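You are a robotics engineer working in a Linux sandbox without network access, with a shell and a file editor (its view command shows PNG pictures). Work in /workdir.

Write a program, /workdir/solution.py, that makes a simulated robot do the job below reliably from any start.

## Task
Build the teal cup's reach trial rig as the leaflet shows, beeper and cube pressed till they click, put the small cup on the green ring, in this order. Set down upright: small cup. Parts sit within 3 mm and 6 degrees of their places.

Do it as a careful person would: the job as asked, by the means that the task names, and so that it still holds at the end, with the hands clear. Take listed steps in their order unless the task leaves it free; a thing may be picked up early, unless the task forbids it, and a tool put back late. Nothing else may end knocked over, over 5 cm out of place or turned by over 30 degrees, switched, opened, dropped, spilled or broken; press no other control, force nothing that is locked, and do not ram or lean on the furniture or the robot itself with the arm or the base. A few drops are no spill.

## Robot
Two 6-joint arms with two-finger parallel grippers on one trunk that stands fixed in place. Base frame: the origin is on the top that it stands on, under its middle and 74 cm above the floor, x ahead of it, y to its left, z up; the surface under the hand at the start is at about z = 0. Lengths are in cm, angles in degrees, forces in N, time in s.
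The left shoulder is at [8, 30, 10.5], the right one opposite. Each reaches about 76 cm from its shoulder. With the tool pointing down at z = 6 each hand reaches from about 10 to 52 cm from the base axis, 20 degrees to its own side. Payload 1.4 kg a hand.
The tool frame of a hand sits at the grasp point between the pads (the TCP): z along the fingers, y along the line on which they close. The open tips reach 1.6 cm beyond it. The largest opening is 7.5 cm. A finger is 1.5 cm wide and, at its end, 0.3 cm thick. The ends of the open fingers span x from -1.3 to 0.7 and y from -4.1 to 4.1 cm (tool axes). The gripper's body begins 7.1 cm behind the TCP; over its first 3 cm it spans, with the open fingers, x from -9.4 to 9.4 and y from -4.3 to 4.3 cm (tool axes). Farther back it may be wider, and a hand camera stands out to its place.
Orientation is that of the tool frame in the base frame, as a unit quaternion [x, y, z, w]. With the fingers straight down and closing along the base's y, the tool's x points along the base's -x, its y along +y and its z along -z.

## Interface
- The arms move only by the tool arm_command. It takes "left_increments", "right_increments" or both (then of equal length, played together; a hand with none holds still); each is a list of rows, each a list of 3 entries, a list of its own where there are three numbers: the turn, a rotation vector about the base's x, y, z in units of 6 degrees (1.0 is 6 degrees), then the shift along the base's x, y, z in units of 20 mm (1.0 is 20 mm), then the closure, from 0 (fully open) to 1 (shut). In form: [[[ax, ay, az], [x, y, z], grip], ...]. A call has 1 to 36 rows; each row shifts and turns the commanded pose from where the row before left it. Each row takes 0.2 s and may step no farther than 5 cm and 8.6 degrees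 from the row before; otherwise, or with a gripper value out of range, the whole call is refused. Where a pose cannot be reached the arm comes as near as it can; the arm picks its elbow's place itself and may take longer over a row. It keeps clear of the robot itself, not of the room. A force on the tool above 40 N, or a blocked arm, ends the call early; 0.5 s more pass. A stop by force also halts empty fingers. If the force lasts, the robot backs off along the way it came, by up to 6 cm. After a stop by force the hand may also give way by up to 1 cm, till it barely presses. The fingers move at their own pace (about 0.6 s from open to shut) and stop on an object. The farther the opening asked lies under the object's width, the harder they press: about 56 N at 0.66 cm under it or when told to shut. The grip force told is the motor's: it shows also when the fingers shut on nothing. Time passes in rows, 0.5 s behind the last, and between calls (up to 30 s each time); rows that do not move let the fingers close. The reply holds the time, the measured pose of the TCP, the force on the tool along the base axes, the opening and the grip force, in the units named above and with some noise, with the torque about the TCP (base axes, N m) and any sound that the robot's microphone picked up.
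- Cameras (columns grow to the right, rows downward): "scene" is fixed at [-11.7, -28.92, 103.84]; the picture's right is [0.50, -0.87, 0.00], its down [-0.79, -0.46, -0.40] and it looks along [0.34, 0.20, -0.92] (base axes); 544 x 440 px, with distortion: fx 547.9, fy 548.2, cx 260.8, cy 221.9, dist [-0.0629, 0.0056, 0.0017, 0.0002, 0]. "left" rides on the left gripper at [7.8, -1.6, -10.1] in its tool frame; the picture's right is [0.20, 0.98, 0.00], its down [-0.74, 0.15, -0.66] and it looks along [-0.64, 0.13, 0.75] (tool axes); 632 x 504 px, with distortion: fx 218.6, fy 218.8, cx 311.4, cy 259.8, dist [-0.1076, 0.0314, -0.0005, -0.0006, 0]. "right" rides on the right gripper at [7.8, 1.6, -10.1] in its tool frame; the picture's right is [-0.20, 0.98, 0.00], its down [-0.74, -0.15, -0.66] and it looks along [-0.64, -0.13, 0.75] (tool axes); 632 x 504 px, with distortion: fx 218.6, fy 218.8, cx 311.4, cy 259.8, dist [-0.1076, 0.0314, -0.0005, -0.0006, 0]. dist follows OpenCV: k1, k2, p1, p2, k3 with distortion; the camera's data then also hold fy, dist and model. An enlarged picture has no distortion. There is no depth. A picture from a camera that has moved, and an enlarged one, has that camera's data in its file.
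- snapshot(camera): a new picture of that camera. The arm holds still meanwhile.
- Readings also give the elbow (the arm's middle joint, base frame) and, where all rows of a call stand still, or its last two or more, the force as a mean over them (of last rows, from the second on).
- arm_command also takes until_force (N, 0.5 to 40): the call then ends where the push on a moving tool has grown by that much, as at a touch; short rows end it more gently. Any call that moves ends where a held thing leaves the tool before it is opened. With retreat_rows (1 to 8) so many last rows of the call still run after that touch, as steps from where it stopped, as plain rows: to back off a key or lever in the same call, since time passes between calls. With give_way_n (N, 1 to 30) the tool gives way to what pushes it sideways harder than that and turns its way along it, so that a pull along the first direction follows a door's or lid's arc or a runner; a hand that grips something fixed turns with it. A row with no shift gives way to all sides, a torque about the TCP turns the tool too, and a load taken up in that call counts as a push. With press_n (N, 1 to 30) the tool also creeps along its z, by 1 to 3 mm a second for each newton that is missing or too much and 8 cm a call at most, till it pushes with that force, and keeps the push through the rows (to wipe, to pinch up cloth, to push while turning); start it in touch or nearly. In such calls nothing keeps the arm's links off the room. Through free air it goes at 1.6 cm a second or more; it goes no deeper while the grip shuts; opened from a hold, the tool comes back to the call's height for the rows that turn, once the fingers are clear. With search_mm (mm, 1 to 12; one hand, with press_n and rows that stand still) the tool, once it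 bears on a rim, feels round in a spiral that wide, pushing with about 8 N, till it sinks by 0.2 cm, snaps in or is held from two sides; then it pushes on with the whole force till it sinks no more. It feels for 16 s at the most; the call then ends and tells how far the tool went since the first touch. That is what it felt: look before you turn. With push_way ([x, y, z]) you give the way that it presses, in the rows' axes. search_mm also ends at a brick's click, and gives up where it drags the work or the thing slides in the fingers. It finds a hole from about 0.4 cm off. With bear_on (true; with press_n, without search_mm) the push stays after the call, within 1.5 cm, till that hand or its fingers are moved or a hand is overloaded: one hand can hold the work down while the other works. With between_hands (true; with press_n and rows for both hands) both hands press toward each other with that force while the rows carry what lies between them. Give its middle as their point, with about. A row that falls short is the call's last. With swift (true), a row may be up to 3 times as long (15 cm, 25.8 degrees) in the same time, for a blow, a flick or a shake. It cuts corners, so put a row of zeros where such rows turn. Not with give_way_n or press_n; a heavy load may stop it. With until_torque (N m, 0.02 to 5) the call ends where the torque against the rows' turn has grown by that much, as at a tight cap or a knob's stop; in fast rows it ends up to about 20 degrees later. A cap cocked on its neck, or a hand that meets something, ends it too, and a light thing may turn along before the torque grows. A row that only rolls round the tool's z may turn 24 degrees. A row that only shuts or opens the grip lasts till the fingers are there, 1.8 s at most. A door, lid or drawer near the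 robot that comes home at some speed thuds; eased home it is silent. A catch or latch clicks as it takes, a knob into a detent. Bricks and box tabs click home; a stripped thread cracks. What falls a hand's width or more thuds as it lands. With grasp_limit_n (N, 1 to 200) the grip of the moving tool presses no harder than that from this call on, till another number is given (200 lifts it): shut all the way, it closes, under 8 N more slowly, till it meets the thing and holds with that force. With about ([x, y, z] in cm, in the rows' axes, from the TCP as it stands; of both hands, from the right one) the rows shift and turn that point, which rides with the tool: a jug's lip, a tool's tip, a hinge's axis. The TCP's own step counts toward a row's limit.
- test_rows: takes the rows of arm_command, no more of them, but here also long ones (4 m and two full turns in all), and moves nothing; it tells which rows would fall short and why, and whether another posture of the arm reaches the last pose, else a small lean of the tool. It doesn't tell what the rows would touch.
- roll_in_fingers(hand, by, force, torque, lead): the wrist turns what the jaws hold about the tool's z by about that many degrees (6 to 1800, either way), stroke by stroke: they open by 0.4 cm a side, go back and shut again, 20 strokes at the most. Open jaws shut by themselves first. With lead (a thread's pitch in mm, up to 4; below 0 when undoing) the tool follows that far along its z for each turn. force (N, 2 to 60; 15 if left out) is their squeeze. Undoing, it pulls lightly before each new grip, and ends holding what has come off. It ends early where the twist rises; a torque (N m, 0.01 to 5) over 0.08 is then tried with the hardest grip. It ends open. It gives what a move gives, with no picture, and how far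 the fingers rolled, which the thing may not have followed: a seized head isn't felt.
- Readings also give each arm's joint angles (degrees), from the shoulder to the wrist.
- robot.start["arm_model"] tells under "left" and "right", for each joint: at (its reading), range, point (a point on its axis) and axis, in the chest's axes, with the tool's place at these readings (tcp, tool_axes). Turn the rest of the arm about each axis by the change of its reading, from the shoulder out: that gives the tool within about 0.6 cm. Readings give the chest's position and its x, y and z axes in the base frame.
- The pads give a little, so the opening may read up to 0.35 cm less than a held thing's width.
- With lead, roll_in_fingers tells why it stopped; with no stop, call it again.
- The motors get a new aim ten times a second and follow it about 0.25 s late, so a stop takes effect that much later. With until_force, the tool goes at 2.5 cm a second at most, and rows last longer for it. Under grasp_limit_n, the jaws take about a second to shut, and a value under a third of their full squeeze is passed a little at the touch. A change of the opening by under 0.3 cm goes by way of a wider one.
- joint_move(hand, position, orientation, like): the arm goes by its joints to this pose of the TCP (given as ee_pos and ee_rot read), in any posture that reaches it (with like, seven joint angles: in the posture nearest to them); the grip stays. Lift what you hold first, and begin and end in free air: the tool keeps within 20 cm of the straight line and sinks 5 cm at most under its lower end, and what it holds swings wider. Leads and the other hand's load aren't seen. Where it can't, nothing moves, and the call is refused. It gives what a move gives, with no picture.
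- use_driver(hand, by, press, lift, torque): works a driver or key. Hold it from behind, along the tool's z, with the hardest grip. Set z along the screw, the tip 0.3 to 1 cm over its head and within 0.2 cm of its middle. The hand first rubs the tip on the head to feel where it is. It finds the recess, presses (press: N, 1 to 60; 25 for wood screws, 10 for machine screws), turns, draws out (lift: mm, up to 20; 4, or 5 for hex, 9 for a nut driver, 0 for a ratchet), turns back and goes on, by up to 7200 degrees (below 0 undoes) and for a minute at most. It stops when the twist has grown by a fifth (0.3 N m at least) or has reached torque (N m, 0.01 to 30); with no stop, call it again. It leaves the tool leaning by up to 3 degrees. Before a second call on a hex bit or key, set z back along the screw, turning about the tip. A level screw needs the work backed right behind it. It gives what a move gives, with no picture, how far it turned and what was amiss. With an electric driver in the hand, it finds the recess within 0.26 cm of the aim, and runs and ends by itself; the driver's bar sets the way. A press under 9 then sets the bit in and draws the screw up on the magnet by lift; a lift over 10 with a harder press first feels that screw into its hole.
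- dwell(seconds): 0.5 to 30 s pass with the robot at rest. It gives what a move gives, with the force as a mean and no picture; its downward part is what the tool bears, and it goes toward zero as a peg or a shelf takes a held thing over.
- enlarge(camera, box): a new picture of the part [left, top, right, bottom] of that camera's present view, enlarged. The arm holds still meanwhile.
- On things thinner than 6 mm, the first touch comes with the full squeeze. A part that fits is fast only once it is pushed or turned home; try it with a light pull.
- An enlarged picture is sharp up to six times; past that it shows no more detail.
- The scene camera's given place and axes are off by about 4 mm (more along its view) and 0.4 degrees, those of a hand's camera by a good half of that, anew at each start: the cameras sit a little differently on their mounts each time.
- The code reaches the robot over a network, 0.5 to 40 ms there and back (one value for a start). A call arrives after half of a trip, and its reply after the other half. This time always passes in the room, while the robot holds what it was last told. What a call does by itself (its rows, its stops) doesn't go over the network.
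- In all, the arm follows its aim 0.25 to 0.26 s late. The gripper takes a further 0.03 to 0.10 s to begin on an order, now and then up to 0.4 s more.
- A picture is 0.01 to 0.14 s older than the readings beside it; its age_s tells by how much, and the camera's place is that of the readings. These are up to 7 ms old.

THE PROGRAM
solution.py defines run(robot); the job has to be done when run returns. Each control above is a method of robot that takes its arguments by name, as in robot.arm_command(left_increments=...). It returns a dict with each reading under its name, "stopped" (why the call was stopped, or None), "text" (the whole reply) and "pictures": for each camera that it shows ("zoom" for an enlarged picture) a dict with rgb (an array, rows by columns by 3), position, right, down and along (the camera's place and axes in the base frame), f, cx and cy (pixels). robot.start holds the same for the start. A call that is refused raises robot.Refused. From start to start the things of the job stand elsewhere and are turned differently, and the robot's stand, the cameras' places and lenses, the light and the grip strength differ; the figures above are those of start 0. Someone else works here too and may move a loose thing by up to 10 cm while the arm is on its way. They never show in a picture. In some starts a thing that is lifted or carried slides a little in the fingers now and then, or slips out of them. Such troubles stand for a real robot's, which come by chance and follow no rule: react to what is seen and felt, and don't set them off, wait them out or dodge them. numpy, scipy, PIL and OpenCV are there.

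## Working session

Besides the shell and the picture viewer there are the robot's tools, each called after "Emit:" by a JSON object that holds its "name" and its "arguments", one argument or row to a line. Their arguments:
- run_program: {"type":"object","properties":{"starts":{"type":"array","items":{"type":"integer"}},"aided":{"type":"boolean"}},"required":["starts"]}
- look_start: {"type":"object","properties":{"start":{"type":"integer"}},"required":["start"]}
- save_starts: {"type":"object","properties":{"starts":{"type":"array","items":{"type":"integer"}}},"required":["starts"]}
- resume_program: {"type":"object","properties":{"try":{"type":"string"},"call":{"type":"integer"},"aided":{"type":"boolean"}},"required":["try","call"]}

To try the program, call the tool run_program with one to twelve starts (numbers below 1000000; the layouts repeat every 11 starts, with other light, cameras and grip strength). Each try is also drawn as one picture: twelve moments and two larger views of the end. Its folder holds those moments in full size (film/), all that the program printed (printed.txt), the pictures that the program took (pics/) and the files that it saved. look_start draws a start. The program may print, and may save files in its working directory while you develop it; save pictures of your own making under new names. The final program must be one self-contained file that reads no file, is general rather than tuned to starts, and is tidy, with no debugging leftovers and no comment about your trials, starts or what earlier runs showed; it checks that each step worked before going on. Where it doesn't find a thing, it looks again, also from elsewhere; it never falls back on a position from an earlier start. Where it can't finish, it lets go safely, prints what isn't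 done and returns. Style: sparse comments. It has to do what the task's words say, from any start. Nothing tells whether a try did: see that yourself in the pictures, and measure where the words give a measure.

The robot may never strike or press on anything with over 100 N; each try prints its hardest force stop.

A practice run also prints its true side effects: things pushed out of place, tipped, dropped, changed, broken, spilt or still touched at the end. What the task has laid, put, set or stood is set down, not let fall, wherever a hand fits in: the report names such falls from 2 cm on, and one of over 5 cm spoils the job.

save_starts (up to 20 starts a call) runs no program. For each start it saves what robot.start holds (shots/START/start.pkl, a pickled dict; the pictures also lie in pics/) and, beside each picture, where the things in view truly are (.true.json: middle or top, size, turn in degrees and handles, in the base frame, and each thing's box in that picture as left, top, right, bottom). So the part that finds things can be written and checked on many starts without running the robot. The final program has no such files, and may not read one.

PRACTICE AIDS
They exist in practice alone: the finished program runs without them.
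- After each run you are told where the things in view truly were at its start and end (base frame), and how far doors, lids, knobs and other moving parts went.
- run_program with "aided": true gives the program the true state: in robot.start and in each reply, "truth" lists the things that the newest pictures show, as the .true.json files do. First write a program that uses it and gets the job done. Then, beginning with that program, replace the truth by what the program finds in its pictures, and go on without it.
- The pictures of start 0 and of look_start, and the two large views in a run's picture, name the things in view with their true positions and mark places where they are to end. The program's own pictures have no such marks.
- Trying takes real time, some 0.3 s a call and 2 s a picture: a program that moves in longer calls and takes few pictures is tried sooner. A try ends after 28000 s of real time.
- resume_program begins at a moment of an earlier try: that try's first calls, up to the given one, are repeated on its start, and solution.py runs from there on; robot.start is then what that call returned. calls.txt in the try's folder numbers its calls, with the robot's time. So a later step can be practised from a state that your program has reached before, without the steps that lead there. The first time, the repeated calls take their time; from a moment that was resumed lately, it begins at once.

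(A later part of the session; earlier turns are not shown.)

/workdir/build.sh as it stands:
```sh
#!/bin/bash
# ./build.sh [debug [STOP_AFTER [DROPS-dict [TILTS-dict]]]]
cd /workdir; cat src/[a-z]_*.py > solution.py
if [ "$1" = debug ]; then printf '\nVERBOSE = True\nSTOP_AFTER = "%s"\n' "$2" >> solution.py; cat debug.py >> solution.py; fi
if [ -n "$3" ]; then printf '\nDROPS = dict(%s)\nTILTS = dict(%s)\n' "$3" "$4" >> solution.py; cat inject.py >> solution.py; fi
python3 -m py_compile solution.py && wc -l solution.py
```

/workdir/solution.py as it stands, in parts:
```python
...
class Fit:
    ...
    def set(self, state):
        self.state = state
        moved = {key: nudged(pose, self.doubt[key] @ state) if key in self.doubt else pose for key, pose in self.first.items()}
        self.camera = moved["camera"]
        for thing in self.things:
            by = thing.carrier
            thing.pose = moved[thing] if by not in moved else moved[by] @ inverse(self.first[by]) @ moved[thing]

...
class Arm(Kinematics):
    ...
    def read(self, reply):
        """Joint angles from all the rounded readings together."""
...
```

```bash
cd /workdir && cat src/c_vision.py
```

```text
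# ---------------------------------------------------------------- fitting shapes to pictures

class View:
    """A picture with its lens. The pose that goes with it is kept apart, since it is estimated."""

    def __init__(self, picture):
        self.rgb = np.asarray(picture["rgb"], np.float32)
        self.tones = tone(cv2.GaussianBlur(self.rgb, (0, 0), 0.6))
        self.size = np.array(self.rgb.shape[1::-1])
        self.focal = np.array([picture["f"], picture.get("fy") or picture["f"]], float)
        self.centre = np.array([picture["cx"], picture["cy"]], float)
        self.dist = np.zeros(5) if picture.get("dist") is None else np.asarray(picture["dist"], float)
        self.told = frame(picture["position"])
        axes = np.array([picture["right"], picture["down"], picture["along"]], float).T
        self.told[:3, :3] = Rotation.from_matrix(axes).as_matrix()

    def project(self, local):
        xy = local[..., :2] / np.maximum(local[..., 2:], 0.2)
        x, y = xy[..., 0], xy[..., 1]
        k1, k2, p1, p2, k3 = self.dist
        r2 = np.minimum(x * x + y * y, 6.0)
        radial = 1 + r2 * (k1 + r2 * (k2 + r2 * k3))
        bent = np.stack([x * radial + 2 * p1 * x * y + p2 * (r2 + 2 * x * x),
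                         y * radial + p1 * (r2 + 2 * y * y) + 2 * p2 * x * y], -1)
        return bent * self.focal + self.centre

    def inside(self, local, border=4):
        pixels = self.project(local)
        return (local[..., 2] > 2) & (pixels > border).all(-1) & (pixels < self.size - 1 - border).all(-1)


class Outline:
    """Points on the visible edges of some things in one view, with the change of tone to be expected across each."""

    def __init__(self, view, camera, things, fitted, gap=7.0):
        self.view = view
        eye, to_camera = camera[:3, 3], inverse(camera)
        parts = []
        for k in fitted:
            thing = things[k]
            step = np.clip(gap * norm(thing.centre - eye) / view.focal[0], 0.15, thing.radius / 4)
            local_eye = apply(inverse(thing.pose), eye)
            edges = [e for solid in thing.solids for e in solid.edges(local_eye, step)]
            local = np.vstack([e[0] for e in edges])
            parts.append((local, apply(thing.pose, local), np.vstack([e[1] for e in edges]) @ thing.pose[:3, :3].T,
                          np.full(len(local), k)))
        local, points, tangents, owner = (np.concatenate(p) for p in zip(*parts))
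        reach = norm(points - eye)
        rays = (points - eye) / reach[:, None]
        across = np.cross(rays, tangents)
        keep = view.inside(apply(to_camera, points)) & (norm(across) > 0.15)
        keep[keep] = cast(things, eye, rays[keep])[0] > reach[keep] - 0.06
        local, points, tangents, owner, rays = local[keep], points[keep], tangents[keep], owner[keep], rays[keep]
        across = across[keep] / norm(across[keep])[:, None]
        depth, material, normal, _ = zip(*(cast(things, eye, rays + s * across / view.focal[0]) for s in (-1, 1)))
        shade = [np.c_[0.27 * (np.maximum(n[:, 2], 0) - 1), np.zeros((len(n), 2))] for n in normal]
        change = TONES[material[1]] + shade[1] - TONES[material[0]] - shade[0]
        same = material[0] == material[1]
        crease = ((normal[0] * normal[1]).sum(1) < 0.5) | (np.abs(depth[0] - depth[1]) > 0.6)
        unsigned = norm(change) < 0.15
        keep = (~same | crease) & (material[0] != MATERIAL["hand"]) & (material[1] != MATERIAL["hand"])
        keep &= ~unsigned | (material[0] == MATERIAL["metal"]) | (material[1] == MATERIAL["metal"])
        change[unsigned] = [0.2, 0, 0]
        self.local, self.owner, self.change, self.unsigned = local[keep], owner[keep], change[keep], unsigned[keep]
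        mirror = [(m == MATERIAL["metal"]) & (n[:, 2] < 0.5) for m, n in zip(material, normal)]
        self.dimming = ((1.0 * mirror[0] - mirror[1]) * ~np.isin(material, [MATERIAL["slot"], MATERIAL["dark"]]).any(0))[keep]
        self.weight = np.where(same, 0.35, np.clip(norm(change) / 0.45, 0.35, 1.0))[keep]
        seen = apply(to_camera, points[keep])
        pixels = view.project(seen)
        along = view.project(seen + 0.01 * tangents[keep] @ camera[:3, :3]) - pixels
        self.along = along / norm(along)[:, None]
        self.normal = self.along[:, ::-1] * [-1, 1]
        side = view.project(seen + 0.01 * across[keep] @ camera[:3, :3]) - pixels
        self.normal *= np.sign((side * self.normal).sum(1))[:, None]
        self.locate(camera, things)

    def locate(self, camera, things):
        """Pixels of the points, and how they move with the points."""
        self.points = np.zeros_like(self.local)
        for k in np.unique(self.owner):
            self.points[self.owner == k] = apply(things[k].pose, self.local[self.owner == k])
        seen = apply(inverse(camera), self.points)
        self.pixels = self.view.project(seen)
        self.slope = np.stack([self.view.project(seen + 1e-3 * axis) - self.pixels for axis in camera[:3, :3]], -1) / 1e-3

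    def strips(self, image, reach, sideways):
        offsets = np.arange(-reach, reach + 1)
        at = (self.pixels[:, None, None] + sideways[:, None, None] * self.along[:, None, None]
              + offsets[:, None] * self.normal[:, None, None]).astype(np.float32)
        flat = at.reshape(-1, len(offsets), 2)
        rows = [cv2.remap(image, part, None, cv2.INTER_LINEAR, borderMode=cv2.BORDER_REPLICATE)
                for part in np.array_split(flat, len(flat) // 30000 + 1)]
        return np.concatenate(rows).reshape(at.shape[:3] + (3,))

    def response(self, strips):
        """How well each place on the strips shows the expected edge: 1 is its full contrast.

        Upright metal may mirror the table, and then it only dims it.
        """
        step = strips[..., 3:, :] - strips[..., :-3, :]
        step = (step[..., 1:, :] + step[..., :-1, :]) / 2
        size = norm(self.change)[:, None, None]
        match = np.einsum("nabc,nc->nab", step, self.change.astype(np.float32)) / size
        match[self.unsigned] = np.abs(match[self.unsigned])
        stray = np.sqrt(np.maximum((step ** 2).sum(-1) - match ** 2, 0))
        dimming = self.dimming[:, None, None]
        return np.maximum((match - 0.35 * stray) / size, np.where(dimming, dimming * step[..., 0] / 0.35, -1))

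    def field(self, reach):
        """Edge evidence around each point, for trying many poses at once."""
        self.stride = max(3, reach // 6)
        sideways = np.arange(-(reach // self.stride), reach // self.stride + 1) * float(self.stride)
        response = self.response(self.strips(self.view.tones, reach + 2, sideways))
        crest = response >= maximum_filter1d(response, 3, axis=-1)
        return (np.clip((response - 0.1) / 0.35, 0, 1) * crest).astype(np.float32)

    def match(self, reach):
        """Picks the likeliest edge across each point, to a fraction of a pixel."""
        sideways = np.array([-1.5, 0.0, 1.5])
        response = self.response(self.strips(self.view.tones, reach + 4, sideways).mean(1, keepdims=True))[:, 0]
        offsets = np.arange(-reach - 2, reach + 3)
        crest = (response >= maximum_filter1d(response, 3, axis=-1)) & (np.abs(offsets) <= reach)
        merit = np.clip(response - 0.1, 0, 0.7) * crest * np.exp(-(offsets / (reach + 1.0)) ** 2)
        best, rows = np.clip(merit.argmax(1), 2, len(offsets) - 3), np.arange(len(merit))
        self.quality = np.clip((response[rows, best] - 0.12) / 0.25, 0, 1) * (merit.max(1) > 0)
        raw = self.strips(self.view.rgb, reach + 4, sideways).mean(1)
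        around = raw[rows[:, None], best[:, None] + np.arange(5 + 2) - 1]
        direction = around[:, 5] - around[:, 1]
        rise = np.einsum("nkc,nc->nk", np.diff(around, axis=1), direction)
        rise = np.maximum(rise - 0.3 * rise.max(1, keepdims=True), 0) + 1e-6
        fine = (rise * (np.arange(6) - 2.5)).sum(1) / rise.sum(1)
        self.target = self.pixels + (offsets[best] + fine)[:, None] * self.normal

    def error(self):
        return ((self.target - self.pixels) * self.normal).sum(1)

    def agreement(self):
        return self.quality * np.exp(-(self.error() / 1.5) ** 2)


class Fit:
    """Adjusts a camera's pose and the poses of things until their edges lie on those in the camera's pictures.

    shared maps "camera" and some things to 6 x n matrices: their twists for n common errors of one sigma.
    own maps things to such matrices, or just sigmas, for errors of their own.
    Things that are not in used only hide others.
    """

    def __init__(self, views, camera, things, used, shared, own):
        self.views, self.things = views, things
        self.used = [k for k, thing in enumerate(things) if thing in used]
        self.first = {"camera": camera, **{thing: thing.pose for thing in things}}
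        own = {key: np.diag(m) if m.ndim == 1 else m for key, m in own.items()}
        own = {key: m[:, m.any(0)] for key, m in own.items()}
        self.common = start = max([m.shape[1] for m in shared.values()], default=0)
        size = start + sum(m.shape[1] for m in own.values())
        self.doubt = {key: np.zeros((6, size)) for key in {**shared, **own}}
        for key, matrix in shared.items():
            self.doubt[key][:, :self.common] = matrix
        for key, matrix in own.items():
            self.doubt[key][:, start:start + matrix.shape[1]] = matrix
            start += matrix.shape[1]
        self.found, self.information = [], np.eye(size)
        self.set(np.zeros(size))

    def set(self, state):
        self.state = state
        moved = {key: nudged(pose, self.doubt[key] @ state) if key in self.doubt else pose for key, pose in self.first.items()}
        self.camera = moved["camera"]
        for thing in self.things:
            by = thing.carrier
            thing.pose = moved[thing] if by not in moved else moved[by] @ inverse(self.first[by]) @ moved[thing]

    def undo(self):
        self.set(0 * self.state)

    def jacobian(self, outline, direction):
        pull = np.einsum("ni,nij->nj", direction, outline.slope)
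        J = np.zeros((len(pull), len(self.state)))
        for key, matrix in self.doubt.items():
            along = np.array([key in (thing, thing.carrier) for thing in self.things])[outline.owner]
            rows, pivot, sign = (~along, self.camera[:3, 3], -1) if key == "camera" else (along, key.place, 1)
            J[rows] += sign * np.c_[pull[rows], np.cross(outline.points[rows] - pivot, pull[rows])] @ matrix
        return J

    def search(self, tries=3000):
        """A particle search over all that is in doubt, in the first view."""
        outline = Outline(self.views[0], self.camera, self.things, self.used, 10.0)
        if len(outline.owner) < 8:
            return self
        across, along = (self.jacobian(outline, d) for d in (outline.normal, outline.along))
        sigma = np.percentile(norm(across), 80)
        _, effect, basis = np.linalg.svd(across, full_matrices=False)
        basis = basis[:max(1, (effect > 0.3 * len(across) ** 0.5).sum())]
        across, along = ((J @ basis.T).astype(np.float32) for J in (across, along))
        reach = int(np.clip(3 * sigma + 3, 6, 70))
        field = outline.field(reach)
        rows = np.arange(len(field)) * field[0].size
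        random = np.random.default_rng(1)
        states = random.normal(size=(tries, len(basis))) * 1.2
        states[0] = 0
        scale = 0.4
        while True:
            slack = max(1.0, sigma * scale * 0.7)
            pooled = cv2.GaussianBlur(maximum_filter1d(field, 2 * int(round(slack)) + 1, axis=-1).reshape(-1, field.shape[2]),
                                      (2 * int(slack) + 1, 1), 0).ravel()
            moves = states.astype(np.float32)
            i = np.clip(np.rint(moves @ along.T / outline.stride) + field.shape[1] // 2, 0, field.shape[1] - 1)
            j = np.clip(np.rint(moves @ across.T) + reach, 0, 2 * reach)
            score = pooled[rows + (i * field.shape[2] + j).astype(int)] @ outline.weight / outline.weight.sum()
            order = np.argsort(0.002 * (states ** 2).sum(1) - score)
            if sigma * scale < 0.7:
                break
            elite = states[order[:tries // 30]]
            states = np.repeat(elite, 20, axis=0)
            states = np.vstack([elite, states + random.normal(size=states.shape) * scale * random.uniform(0.3, 1, (len(states), 1))])
            scale *= 0.65
        self.set(self.state + states[order[0]] @ basis)
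        return self

    def refine(self, reaches=(6, 4, 3, 2)):
        for reach in reaches:
            outlines = (Outline(view, self.camera, self.things, self.used) for view in self.views)
            self.found = [outline for outline in outlines if len(outline.owner)]
            for outline in self.found:
                outline.match(reach)
            for _ in range(4):
                information, gradient = np.eye(len(self.state)), -self.state
                for outline in self.found:
                    J, error = self.jacobian(outline, outline.normal), outline.error()
                    weight = 0.5 * outline.weight * outline.quality / (1 + (error / (0.3 * reach)) ** 2) ** 1.5
                    information = information + J.T @ (J * weight[:, None])
                    gradient = gradient + J.T @ (weight * error)
                self.information = information
                self.set(self.state + np.linalg.solve(information, gradient))
                for outline in self.found:
                    outline.locate(self.camera, self.things)
        return self

    def support(self, thing, taken=None):
        """The share of a thing's expected edges that the pictures show, and how many were expected.

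        Edges near the pixels in the tree taken don't count, since they would show without the thing too.
        """
        total = agreed = 0.0
        for outline in self.found:
            rows = outline.owner == self.things.index(thing)
            if taken:
                rows &= taken.query(outline.pixels)[0] > 3
            total += outline.weight[rows].sum()
            agreed += (outline.weight * outline.agreement())[rows].sum()
        return agreed / max(total, 1e-6), total

    def support_along(self, way):
        """That share for the edges that tell a place along some way: those that run with it look alike at any."""
        total, agreed = 10.0, 0.0
        for outline in self.found:
            motion = outline.slope @ way
            weight = outline.weight * (np.abs((motion * outline.normal).sum(1)) / norm(motion) + 0.05)
            total, agreed = total + weight.sum(), agreed + weight @ outline.agreement()
        return agreed / total


def surface_marks(things):
    """Points spread over the visible faces of things, with their normals, materials and weights."""
    middle = np.mean([thing.centre for thing in things], axis=0)
    random, found = np.random.default_rng(2), []
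    for way in ((0, 0.1, 1), (1, 0, 0.7), (-1, 0, 0.7), (0, 1, 0.7), (0, -1, 0.7)):
        eye = middle + 40 * np.array(way)
        aims = np.vstack([apply(t.pose, random.uniform(t.low, t.high, (900, 3))) for t in things]) - eye
        rays = aims / norm(aims)[:, None]
        distance, material, normal, owner = cast(things, eye, rays)
        found.append(np.c_[eye + distance[:, None] * rays, normal, material][owner >= 0])
    found = random.permutation(np.vstack(found))
    plain = [m for m in np.unique(found[:, 6]) if m not in (MATERIAL["slot"], MATERIAL["lining"])]
    kinds = [m for m in plain if (found[:, 6] == m).mean() > 0.03]
    found = np.vstack([found[found[:, 6] == m][:120 // max(3, len(kinds))] for m in kinds])
    return found[:, :3], found[:, 3:6], found[:, 6].astype(int)


def paint_maps(view, camera, known, beneath):
    """How likely each pixel is to show each paint, judged against the table.

    Known things are left blank; those that may lie beneath others, only in their own paints.
    """
    grid = np.stack(np.meshgrid(np.arange(10, 42), np.arange(-70, 25), [0]), -1).reshape(-1, 3)
    seen = apply(inverse(camera), grid)
    column, row = view.project(seen[view.inside(seen)]).astype(int).T
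    table = view.tones[row, column]
    table = table[(table[:, 2] > 0.25) & (table[:, 0] > np.percentile(table[:, 0], 40))] if len(table) > 50 else []
    tones = view.tones + (TONES[MATERIAL["wood"]] - np.median(table, axis=0) if len(table) > 20 else 0)
    leeway = [0.3, 0.16, 0.16] + np.abs(TONES) * [0, 0.15, 0.15]
    odds = np.stack([1 / (1 + (((tones - t) / w) ** 2).sum(-1)) ** 2 for t, w in zip(TONES, leeway)])
    maps = (odds / odds.max(0) * np.minimum(1, 6 * np.sqrt(odds))).astype(np.float32)
    streaks = cv2.morphologyEx(tones[..., 0].astype(np.float32), cv2.MORPH_GRADIENT, np.ones((7, 7)))
    grey = maps[[MATERIAL[name] for name in ("white", "metal", "plate", "slot")]].max(0)
    maps[MATERIAL["metal"]] = grey * np.clip(streaks / 0.2, 0.15, 1)
    for thing, solid in ((thing, solid) for thing in known + beneath for solid in thing.solids):
        corners = apply(inverse(camera) @ thing.pose, solid.corners)
        if (corners[:, 2] > 1).all():
            for k in range(len(maps)) if thing in known else [solid.material]:
                cv2.fillConvexPoly(maps[k], cv2.convexHull(view.project(corners).astype(np.int32)), 0.15)
    return maps


def surroundings(pixels, gap):
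    """Points all round stacks of pixels, that far outside their convex hulls."""
    angles = np.arange(12) * np.pi / 6
    ways = np.c_[np.cos(angles), np.sin(angles)].astype(np.float32)
    extremes = np.take_along_axis(pixels, (pixels @ ways.T).argmax(1)[..., None], 1) + gap[:, None, None] * ways
    return (extremes + np.roll(extremes, 1, axis=1)) / 2


def likely_poses(view, camera, maps, things, low, high, count):
    """Scored moves between low and high (x, y, height, two tilts, yaw) that best match a group of things to the paint maps.

    A single thing's paint must also end at its outline.
    """
    points, normals, paints = surface_marks(things)
    random, first, n = np.random.default_rng(3), things[0], len(points)
    marks = np.vstack([points, apply(first.pose, first.corners)]).astype(np.float32)
    kinds = (paints[:, None] == np.unique(paints)).astype(np.float32)
    any_paint = maps[np.unique(paints)].max(0)

    def moves(states):
        turned = nudged(np.eye(4), states * [0, 0, 0, 0, 0, DEG])
        return nudged(turned @ frame(first.centre), states * [1, 1, 1, DEG, DEG, 0]) @ frame(-first.centre)

    def cells(pixels):
        return tuple(np.clip(pixels, 0, view.size - 1).astype(int).T[::-1].swapaxes(1, 2))

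    def score(states):
        poses = (inverse(camera) @ moves(states)).astype(np.float32)
        turned = np.swapaxes(poses[:, :3, :3], 1, 2)
        seen = marks @ turned + poses[:, None, :3, 3]
        pixels, inside = view.project(seen), view.inside(seen, 1)
        facing = np.clip(-3 * (normals.astype(np.float32) @ turned * seen[:, :n]).sum(-1) / norm(seen[:, :n]), 0, 1)
        match = np.where(inside[:, :n], maps[(paints, *cells(pixels[:, :n]))], 0.15) * facing
        weight = 1 / (facing @ kinds + 6)
        total = (match @ kinds * weight).sum(1) / ((facing @ kinds * weight).sum(1) + 0.1)
        if len(things) == 1:
            around = surroundings(pixels[:, n:], 1.5 + 0.25 * view.focal[0] / norm(seen[:, 0]))
            total *= 1 - 0.6 * any_paint[cells(around)].mean(1)
        return total

    states = random.uniform(low * [1, 1, 1, 0, 0, 1], high * [1, 1, 1, 0, 0, 1], (20000, 6))
    scores = np.concatenate([score(part) for part in np.array_split(states, 8)])
    for step in (1.2, 0.8, 0.5, 0.3, 0.3, 0.2, 0.15):
        best = np.argsort(-scores)[:300]
        tried = np.clip(states[best, None] + random.normal(size=(len(best), 12, 6)) * step * [1, 1, 0, 8, 8, 15], low, high)
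        tried[:, 0] = states[best]
        results = (score(tried.reshape(-1, 6)) - 3e-4 * norm(tried[..., 3:5]).ravel() ** 2).reshape(len(best), -1)
        states, scores = tried[np.arange(len(best)), results.argmax(1)], results.max(1)
    chosen = []
    for k in np.argsort(-scores):
        if len(chosen) < count and scores[k] > 0.25 and all(norm(states[k, :2] - states[j, :2]) > 2 for j in chosen):
            chosen.append(k)
    return zip(scores[chosen], moves(states[chosen]))
```

```bash
cd /workdir && for s in 191 193 198; do echo "--- $s"; grep -n -B7 'fell short' runs/040_start$s/debug.txt | cut -c1-190 | head -24; done
```

```text
--- 191
334-    [208] nudge at [28.61 19.39 13.52] lead [ 0.19 -0.49  1.69 -1.53 -0.04 -0.22] F [ 0.  -0.7 -0.6] w 1.95 
335-    [209] nudge at [28.52 19.19 12.82] lead [ 0.2  -0.56  1.71 -1.51 -0.01 -0.26] F [0.2 0.4 0.2] w 1.95 
336-    [210] straight at [28.49 19.27  8.6 ] lead [ 0.23 -1.29  2.19 -1.81 -0.    0.06] F [1.1 2.4 1.5] w 1.95 
337-    [211] jaws at [28.44 19.17  8.29] lead [ 0.26 -1.28  1.58 -1.52  0.11  0.12] F [ 1.8  2.4 -0.1] w 3.43 
338-    [212] straight at [28.6  19.48 15.49] lead [ 0.18 -0.75  2.64 -1.15 -0.05  0.17] F [-1.1 -1.3 -1. ] w 3.43 
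339-   !! look_at 212
340-    [213] travel at [27.89 14.6  20.88] lead [ 0.5  -4.08  5.68 -2.46  0.48  0.8 ] F [-0.7 -0.5 -0.5] w 3.43 
341:Setback: the arm was held up (it fell short).
--- 193
324-     grip [ 2.83 -0.02  7.06] d [ 0. -0. -0.  0.  0.  0.] 
325-    [202] nudge at [20.96 17.33 12.95] lead [ 0.08 -0.75  2.55 -2.33  0.34  0.31] F [0.5 1.9 0. ] w 1.94 
326-    [203] nudge at [20.93 17.39 12.46] lead [ 0.21 -0.58  2.42 -2.23  0.78  0.67] F [-1.  -1.6 -1.2] w 1.94 
327-    [204] nudge at [20.99 17.36 12.97] lead [ 0.28 -2.17  3.13 -2.74  0.61  0.26] F [-0.3 -0.4 -1. ] w 1.94 
328-    [205] straight at [21.06 17.23  8.57] lead [ 0.01 -1.51  2.29 -2.1  -0.36 -0.14] F [ 1.1  3.4 -0.4] w 1.94 
329-    [206] jaws at [21.06 17.16  8.45] lead [ 0.03 -1.46  1.97 -1.95 -0.35 -0.15] F [-0.2  1.7  0.2] w 3.41 
330-    [207] straight at [21.01 17.39 16.04] lead [ 0.14 -1.24  4.16 -2.71  0.29  0.2 ] F [-0.4 -1.6 -1.7] w 3.41 
331:Setback: the arm was held up (it fell short).
--- 198
311-  fit93 [191] v1 post 1:0.69/87 dcam [0. 0. 0.] [0. 0. 0.]
312-     grip [3.   0.03 7.18] d [ 0.14  0.    0.04  0.01  0.5  -0.01] 
313-  fit94 [191] v1 base:0.00/0 board:0.62/40 post 2:0.00/0 cube:0.00/0 beeper:0.00/0 screen:0.92/30 rail:0.75/30 dcam [-0.17  0.07 -0.01] [-0.03  0.14  0.18]
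314-     grip [3.   0.03 7.18] d [-0. -0.  0. -0. -0. -0.] 
315-    [192] nudge at [22.87 18.36 13.7 ] lead [ 0.49 -2.54  4.39 -2.7   1.1   0.39] F [0.3 1.3 0.3] w 1.95 
316-    [193] nudge at [22.95 18.52 13.65] lead [ 0.45 -1.96  4.8  -2.67  0.92  0.41] F [-0.6 -2.3 -1.1] w 1.95 
317-    [194] nudge at [22.93 18.52 13.45] lead [ 0.53 -1.88  4.55 -2.71  0.76  0.07] F [ 0.8 -0.6 -0.2] w 1.95 
318:Setback: the arm was held up (it fell short).
```

```bash
cd /workdir && ./build.sh && awk 'length>124{print FILENAME":"FNR": "length": "$0}' src/*.py | cut -c1-200; python3 -m pyflakes solution.py 2>&1 | head; python3 - <<'E'
import re,ast
s=open('solution.py').read(); t=ast.parse(s)
names=set()
for n in ast.walk(t):
    if isinstance(n,(ast.FunctionDef,ast.ClassDef)): names.add(n.name)
    if isinstance(n,ast.Assign):
        for x in ast.walk(n):
            if isinstance(x,ast.Name) and isinstance(x.ctx,ast.Store): names.add(x.id)
            if isinstance(x,ast.Attribute) and isinstance(x.ctx,ast.Store): names.add(x.attr)
print([n for n in names if len(re.findall(r'\b'+n+r'\b',s))<2])
print(len([l for l in s.split('\n') if len(l)>120]))
E
grep -n '#' solution.py | cut -c1-170
```

```text
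1900 solution.py
src/b_shapes.py:160: 127:               *[box(s * 5, KIT["screen"][1] + t * 0.7, 1.95, 0.8, BOARD_TOP, 2.4, "board") for s in (-1, 1) for t in (-1, 1)]],
src/b_shapes.py:162: 127:     "post": [box(0, 0, 0.8, 0.8, 0, POST_LENGTH - 0.02, "slot"), box(0, 0, 0.8, 0.8, POST_LENGTH - 0.02, POST_LENGTH, "metal"),
src/b_shapes.py:185: 136:     return solids + [box(-4.1, 0, 10.6, 2 * max(4.8, opening / 2 + 2.6), -9.5, -6.0, "hand"), box(-4.4, 0, 6.6, 6.6, -18, -9.5, "hand")]
src/c_vision.py:67: 126:         self.dimming = ((1.0 * mirror[0] - mirror[1]) * ~np.isin(material, [MATERIAL["slot"], MATERIAL["dark"]]).any(0))[keep]
src/c_vision.py:169: 127:         moved = {key: nudged(pose, self.doubt[key] @ state) if key in self.doubt else pose for key, pose in self.first.items()}
src/c_vision.py:206: 126:             pooled = cv2.GaussianBlur(maximum_filter1d(field, 2 * int(round(slack)) + 1, axis=-1).reshape(-1, field.shape[2]),
src/c_vision.py:217: 133:             states = np.vstack([elite, states + random.normal(size=states.shape) * scale * random.uniform(0.3, 1, (len(states), 1))])
src/d_arm.py:49: 126:         return apply(links, self.points), (links[..., :3, :3] @ self.axes[..., None])[..., 0], links[..., 5, :, :] @ self.tool
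src/d_arm.py:65: 134:         return apply(foot[..., None, :, :], points), axes @ np.swapaxes(foot[..., :3, :3], -1, -2), nudged(foot @ T, error[..., REST])
src/d_arm.py:75: 126:         """Joint angles for tool poses, and how far they miss. Out of reach, the tool leans to keep its point tip in place."""
src/d_arm.py:116: 125:         self.q = q + np.linalg.solve(J.T @ J + np.eye(6) / 0.035 ** 2, J.T @ (twist_between(T, reading_pose(reply)) / noise))
src/d_arm.py:132: 134:             count = np.ceil(8 * max(norm(steps[:, :3]).max() / stride, norm(steps[:, 3:]).max() / DEG / min(7.5, 2.5 * stride), 1e-6))
src/e_world.py:113: 134:         shared.update({self.things[name]: np.eye(6)[:, PLANAR] @ root[rows] for name, rows in ANCHORS.items() if name in self.things})
src/e_world.py:238: 125:         """Searches the snapshot, within reach of its last place, for a thing or for the group of things that stand on it."""
src/e_world.py:252: 131:                 own[thing] = about(thing, thing.centre) * (spread([0.6, 0.6, 0.4], [5, 5, 7]) if thing.strayed else planar(0.8, 6))
src/f_plan.py:67: 132:             side = np.hypot(*np.maximum(out[..., :2] + rounding, 0).T).T - rounding + np.minimum(out[..., :2].max(-1) + rounding, 0)
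src/f_plan.py:111: 130:         shifts = (random.normal(size=(400, 1, 6)) + 0.4 * random.normal(size=(400, 2, 6))) * scale * spread([7, 7, 0], [0, 0, 15])
src/g_job.py:90: 126:                 parts = [Thing(n, frame((*at, BOARD_TOP)), carrier=thing) for n, at in KIT.items()] if name == "board" else []
src/g_job.py:111: 126:         helpers = [t for t in self.things.values() if t is not thing and norm(t.place - thing.place) < 22 and t.kind != "cup"]
src/g_job.py:186: 126:         left, right = (apply(self.things[name].pose, POST_LENGTH * UP) for name in sorted(self.sockets, key=self.sockets.get))
src/g_job.py:240: 125:             penalty = penalty + rate((places @ thing.at_rest(tilt))[:, None] @ later, span, without=thing)[1].min(1)[:, None]
python3.13: No module named pyflakes
[]
43
24:# ---------------------------------------------------------------- geometry
98:# ---------------------------------------------------------------- shapes
241:# Every thing has its origin in the middle of its underside; lengths are in cm.
271:# Sections of a finger in the tool frame: z, x of its front and back, y of its inside and outside from the jaw's plane.
293:        self.hinge = 90 * (self.kind == "rail")     # the yaw from its y to the axis about which it tips over
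295:        self.sureness = 0.0                         # of which face is up
345:# ---------------------------------------------------------------- fitting shapes to pictures
705:# ---------------------------------------------------------------- the arm
708:TRAIL = np.array([0.16, 0.15, 0.45, 0.34, 0.33, 0.31])      # degrees by which friction lets a joint trail its command
709:SHOULDER_TRAIL = np.array([0, 0.06, 0, 0, 0, 0])            # and more for each N m on the shoulder
710:DROOP = np.array([0, 0, -0.3, 0.15, 0, 0])                  # degrees to be added to a command in any case
711:STIFFNESS = np.array([80, 80, 80, 10, 10, 10]) * DEG        # N m per degree
714:# What the readings don't show: joint offsets, sag per N m, the foot's place, and a remainder that changes with posture.
907:# ---------------------------------------------------------------- what is where
916:# Tilts at which a part may come to lie, and tilts about some yaw that leave its outline much the same.
1174:# ---------------------------------------------------------------- keeping clear
1177:# Middle and half sizes of what is not surveyed: the table, its far side, and the robot's own mast and feet.
1183:WRIST_MOTOR = 3.0       # how far it stands out along the fifth joint's axis
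1331:# ---------------------------------------------------------------- the job
1335:    grip_height: float      # of the pads above the underside
1336:    width: float            # between the pads
1337:    leans: tuple            # of the hand, the best liked first
1338:    period: int             # the turn after which the part looks the same
1339:    lift: float             # that frees it from where it stands
1340:    slide: float            # between the pads that calls for a new grip; none for parts that would topple outside a holder
1341:    entry: float            # the height over its place at which it meets its seat
1342:    force: float            # that brings it home; none if it is just set down
1345:    spare: float = 16       # the tilt from which it rights itself gently when let go
1361:CLEAR = 3.5                 # the height of the grasp point over a part at which the fingertips are well clear of it
1362:TURNING = 0.55              # the cost of mounting a part turned against the way it lies in the kit
1371:        self.origin = None              # where the held part was picked up, in the board's frame
1372:        self.width = None               # of the held part between the pads
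1373:        self.rest = None                # where it is to be set down, if it is being righted or needs a new grip
1374:        self.turn = None                # how it is to be turned on its seat
1375:        self.doubted = np.zeros(3)      # where a part was last unclear from close up, and was looked at again
1377:    # ---- moving and looking
1504:    # ---- where the parts belong
1517:    # ---- picking up
1691:    # ---- putting in place
1849:    # ---- the whole job
```

```bash
cd /workdir && awk 'length>120{print FILENAME":"FNR": "$0}' src/*.py
```

```text
src/b_shapes.py:129:     return Block([[x + a * size_x / 2, y + b * size_y / 2, z] for a in (-1, 1) for b in (-1, 1) for z in (z0, z1)], paint)
src/b_shapes.py:141:     return [Block(apply(frame((0, 0, 1.76), yaw), [(x, y, z) for x in (1.8, 1.815) for y in p[:2] for z in p[2:]]), "white")
src/b_shapes.py:160:               *[box(s * 5, KIT["screen"][1] + t * 0.7, 1.95, 0.8, BOARD_TOP, 2.4, "board") for s in (-1, 1) for t in (-1, 1)]],
src/b_shapes.py:162:     "post": [box(0, 0, 0.8, 0.8, 0, POST_LENGTH - 0.02, "slot"), box(0, 0, 0.8, 0.8, POST_LENGTH - 0.02, POST_LENGTH, "metal"),
src/b_shapes.py:185:     return solids + [box(-4.1, 0, 10.6, 2 * max(4.8, opening / 2 + 2.6), -9.5, -6.0, "hand"), box(-4.4, 0, 6.6, 6.6, -18, -9.5, "hand")]
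src/c_vision.py:67:         self.dimming = ((1.0 * mirror[0] - mirror[1]) * ~np.isin(material, [MATERIAL["slot"], MATERIAL["dark"]]).any(0))[keep]
src/c_vision.py:85:         self.slope = np.stack([self.view.project(seen + 1e-3 * axis) - self.pixels for axis in camera[:3, :3]], -1) / 1e-3
src/c_vision.py:169:         moved = {key: nudged(pose, self.doubt[key] @ state) if key in self.doubt else pose for key, pose in self.first.items()}
src/c_vision.py:206:             pooled = cv2.GaussianBlur(maximum_filter1d(field, 2 * int(round(slack)) + 1, axis=-1).reshape(-1, field.shape[2]),
src/c_vision.py:217:             states = np.vstack([elite, states + random.normal(size=states.shape) * scale * random.uniform(0.3, 1, (len(states), 1))])
src/c_vision.py:316:     """Scored moves between low and high (x, y, height, two tilts, yaw) that best match a group of things to the paint maps.
src/c_vision.py:351:         tried = np.clip(states[best, None] + random.normal(size=(len(best), 12, 6)) * step * [1, 1, 0, 8, 8, 15], low, high)
src/d_arm.py:49:         return apply(links, self.points), (links[..., :3, :3] @ self.axes[..., None])[..., 0], links[..., 5, :, :] @ self.tool
src/d_arm.py:54:         masses = np.concatenate([(points[..., 1:4, :] + points[..., 2:5, :]) / 2, apply(T, [-4, 0, -12])[..., None, :]], -2)
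src/d_arm.py:65:         return apply(foot[..., None, :, :], points), axes @ np.swapaxes(foot[..., :3, :3], -1, -2), nudged(foot @ T, error[..., REST])
src/d_arm.py:75:         """Joint angles for tool poses, and how far they miss. Out of reach, the tool leans to keep its point tip in place."""
src/d_arm.py:116:         self.q = q + np.linalg.solve(J.T @ J + np.eye(6) / 0.035 ** 2, J.T @ (twist_between(T, reading_pose(reply)) / noise))
src/d_arm.py:132:             count = np.ceil(8 * max(norm(steps[:, :3]).max() / stride, norm(steps[:, 3:]).max() / DEG / min(7.5, 2.5 * stride), 1e-6))
src/e_world.py:16: OWN_FEET = Thing("feet", frame(), [box(6, y, *size, "hand") for y in (-30, 30) for size in ((9, 22, 0, 2), (8, 8, 0, 12))])
src/e_world.py:29:     """The things on the table and the arm's errors, kept up to date by a Kalman filter on fits to hand camera pictures."""
src/e_world.py:46:         fit = Fit(views, tool @ self.eye, [fingers], [fingers], {"camera": np.diag(spread(0.2, 0.2))}, {}).search().refine()
src/e_world.py:113:         shared.update({self.things[name]: np.eye(6)[:, PLANAR] @ root[rows] for name, rows in ANCHORS.items() if name in self.things})
src/e_world.py:169:         """Shifts a thing along a way to where the pictures show its ends best. False if they show too little anywhere."""
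src/e_world.py:174:             fit = self.fit([thing], {thing: self.in_hand(0.8) if thing is self.held else planar(0.12, 0.5)}).refine((4, 2))
src/e_world.py:238:         """Searches the snapshot, within reach of its last place, for a thing or for the group of things that stand on it."""
src/e_world.py:252:                 own[thing] = about(thing, thing.centre) * (spread([0.6, 0.6, 0.4], [5, 5, 7]) if thing.strayed else planar(0.8, 6))
src/f_plan.py:50:                     boxes.append((thing.pose @ frame((low + high) / 2), (high - low) / 2, rounded * (high - low)[0] / 2))
src/f_plan.py:67:             side = np.hypot(*np.maximum(out[..., :2] + rounding, 0).T).T - rounding + np.minimum(out[..., :2].max(-1) + rounding, 0)
src/f_plan.py:68:             gap = np.hypot(np.maximum(side, 0), np.maximum(out[..., 2], 0)) + np.minimum(np.maximum(side, out[..., 2]), 0)
src/f_plan.py:92:         """Joint angles that lead to goal clear of everything: straight there if possible, else by one or two detours."""
src/f_plan.py:111:         shifts = (random.normal(size=(400, 1, 6)) + 0.4 * random.normal(size=(400, 2, 6))) * scale * spread([7, 7, 0], [0, 0, 15])
src/f_plan.py:137:         """Upright poses on level ground between the things of the job, by the room round them, that many for each yaw."""
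src/g_job.py:12:     slide: float            # between the pads that calls for a new grip; none for parts that would topple outside a holder
src/g_job.py:90:                 parts = [Thing(n, frame((*at, BOARD_TOP)), carrier=thing) for n, at in KIT.items()] if name == "board" else []
src/g_job.py:111:         helpers = [t for t in self.things.values() if t is not thing and norm(t.place - thing.place) < 22 and t.kind != "cup"]
src/g_job.py:186:         left, right = (apply(self.things[name].pose, POST_LENGTH * UP) for name in sorted(self.sockets, key=self.sockets.get))
src/g_job.py:208:         Where there is no room to lean the hand, the part is moved into the open as it lies, less gladly after each move.
src/g_job.py:240:             penalty = penalty + rate((places @ thing.at_rest(tilt))[:, None] @ later, span, without=thing)[1].min(1)[:, None]
src/g_job.py:247:                         best = cost.min(), likes[there[:, k].argmin()], grasps[k], rests.reshape(-1, 4, 4)[cost.argmin()]
src/g_job.py:255:         """The grasp, the width between the pads, and where the part is to be set down if it can't be mounted from there."""
src/g_job.py:275:             return raised(thing.pose if tilt_of(thing.pose) > 7 else frame(thing.place, yaw_of(thing.pose)), height) @ grasp
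src/g_job.py:422:                 arm.nudge(self.over_seat(height, shift), self.tip, self.tolerance(thing) * [1, 1, 1, 2, 2, 1], free=False)
src/g_job.py:552:         """Sets down whatever is still held, back where it came from if possible, and takes the hand away from the rig."""
```

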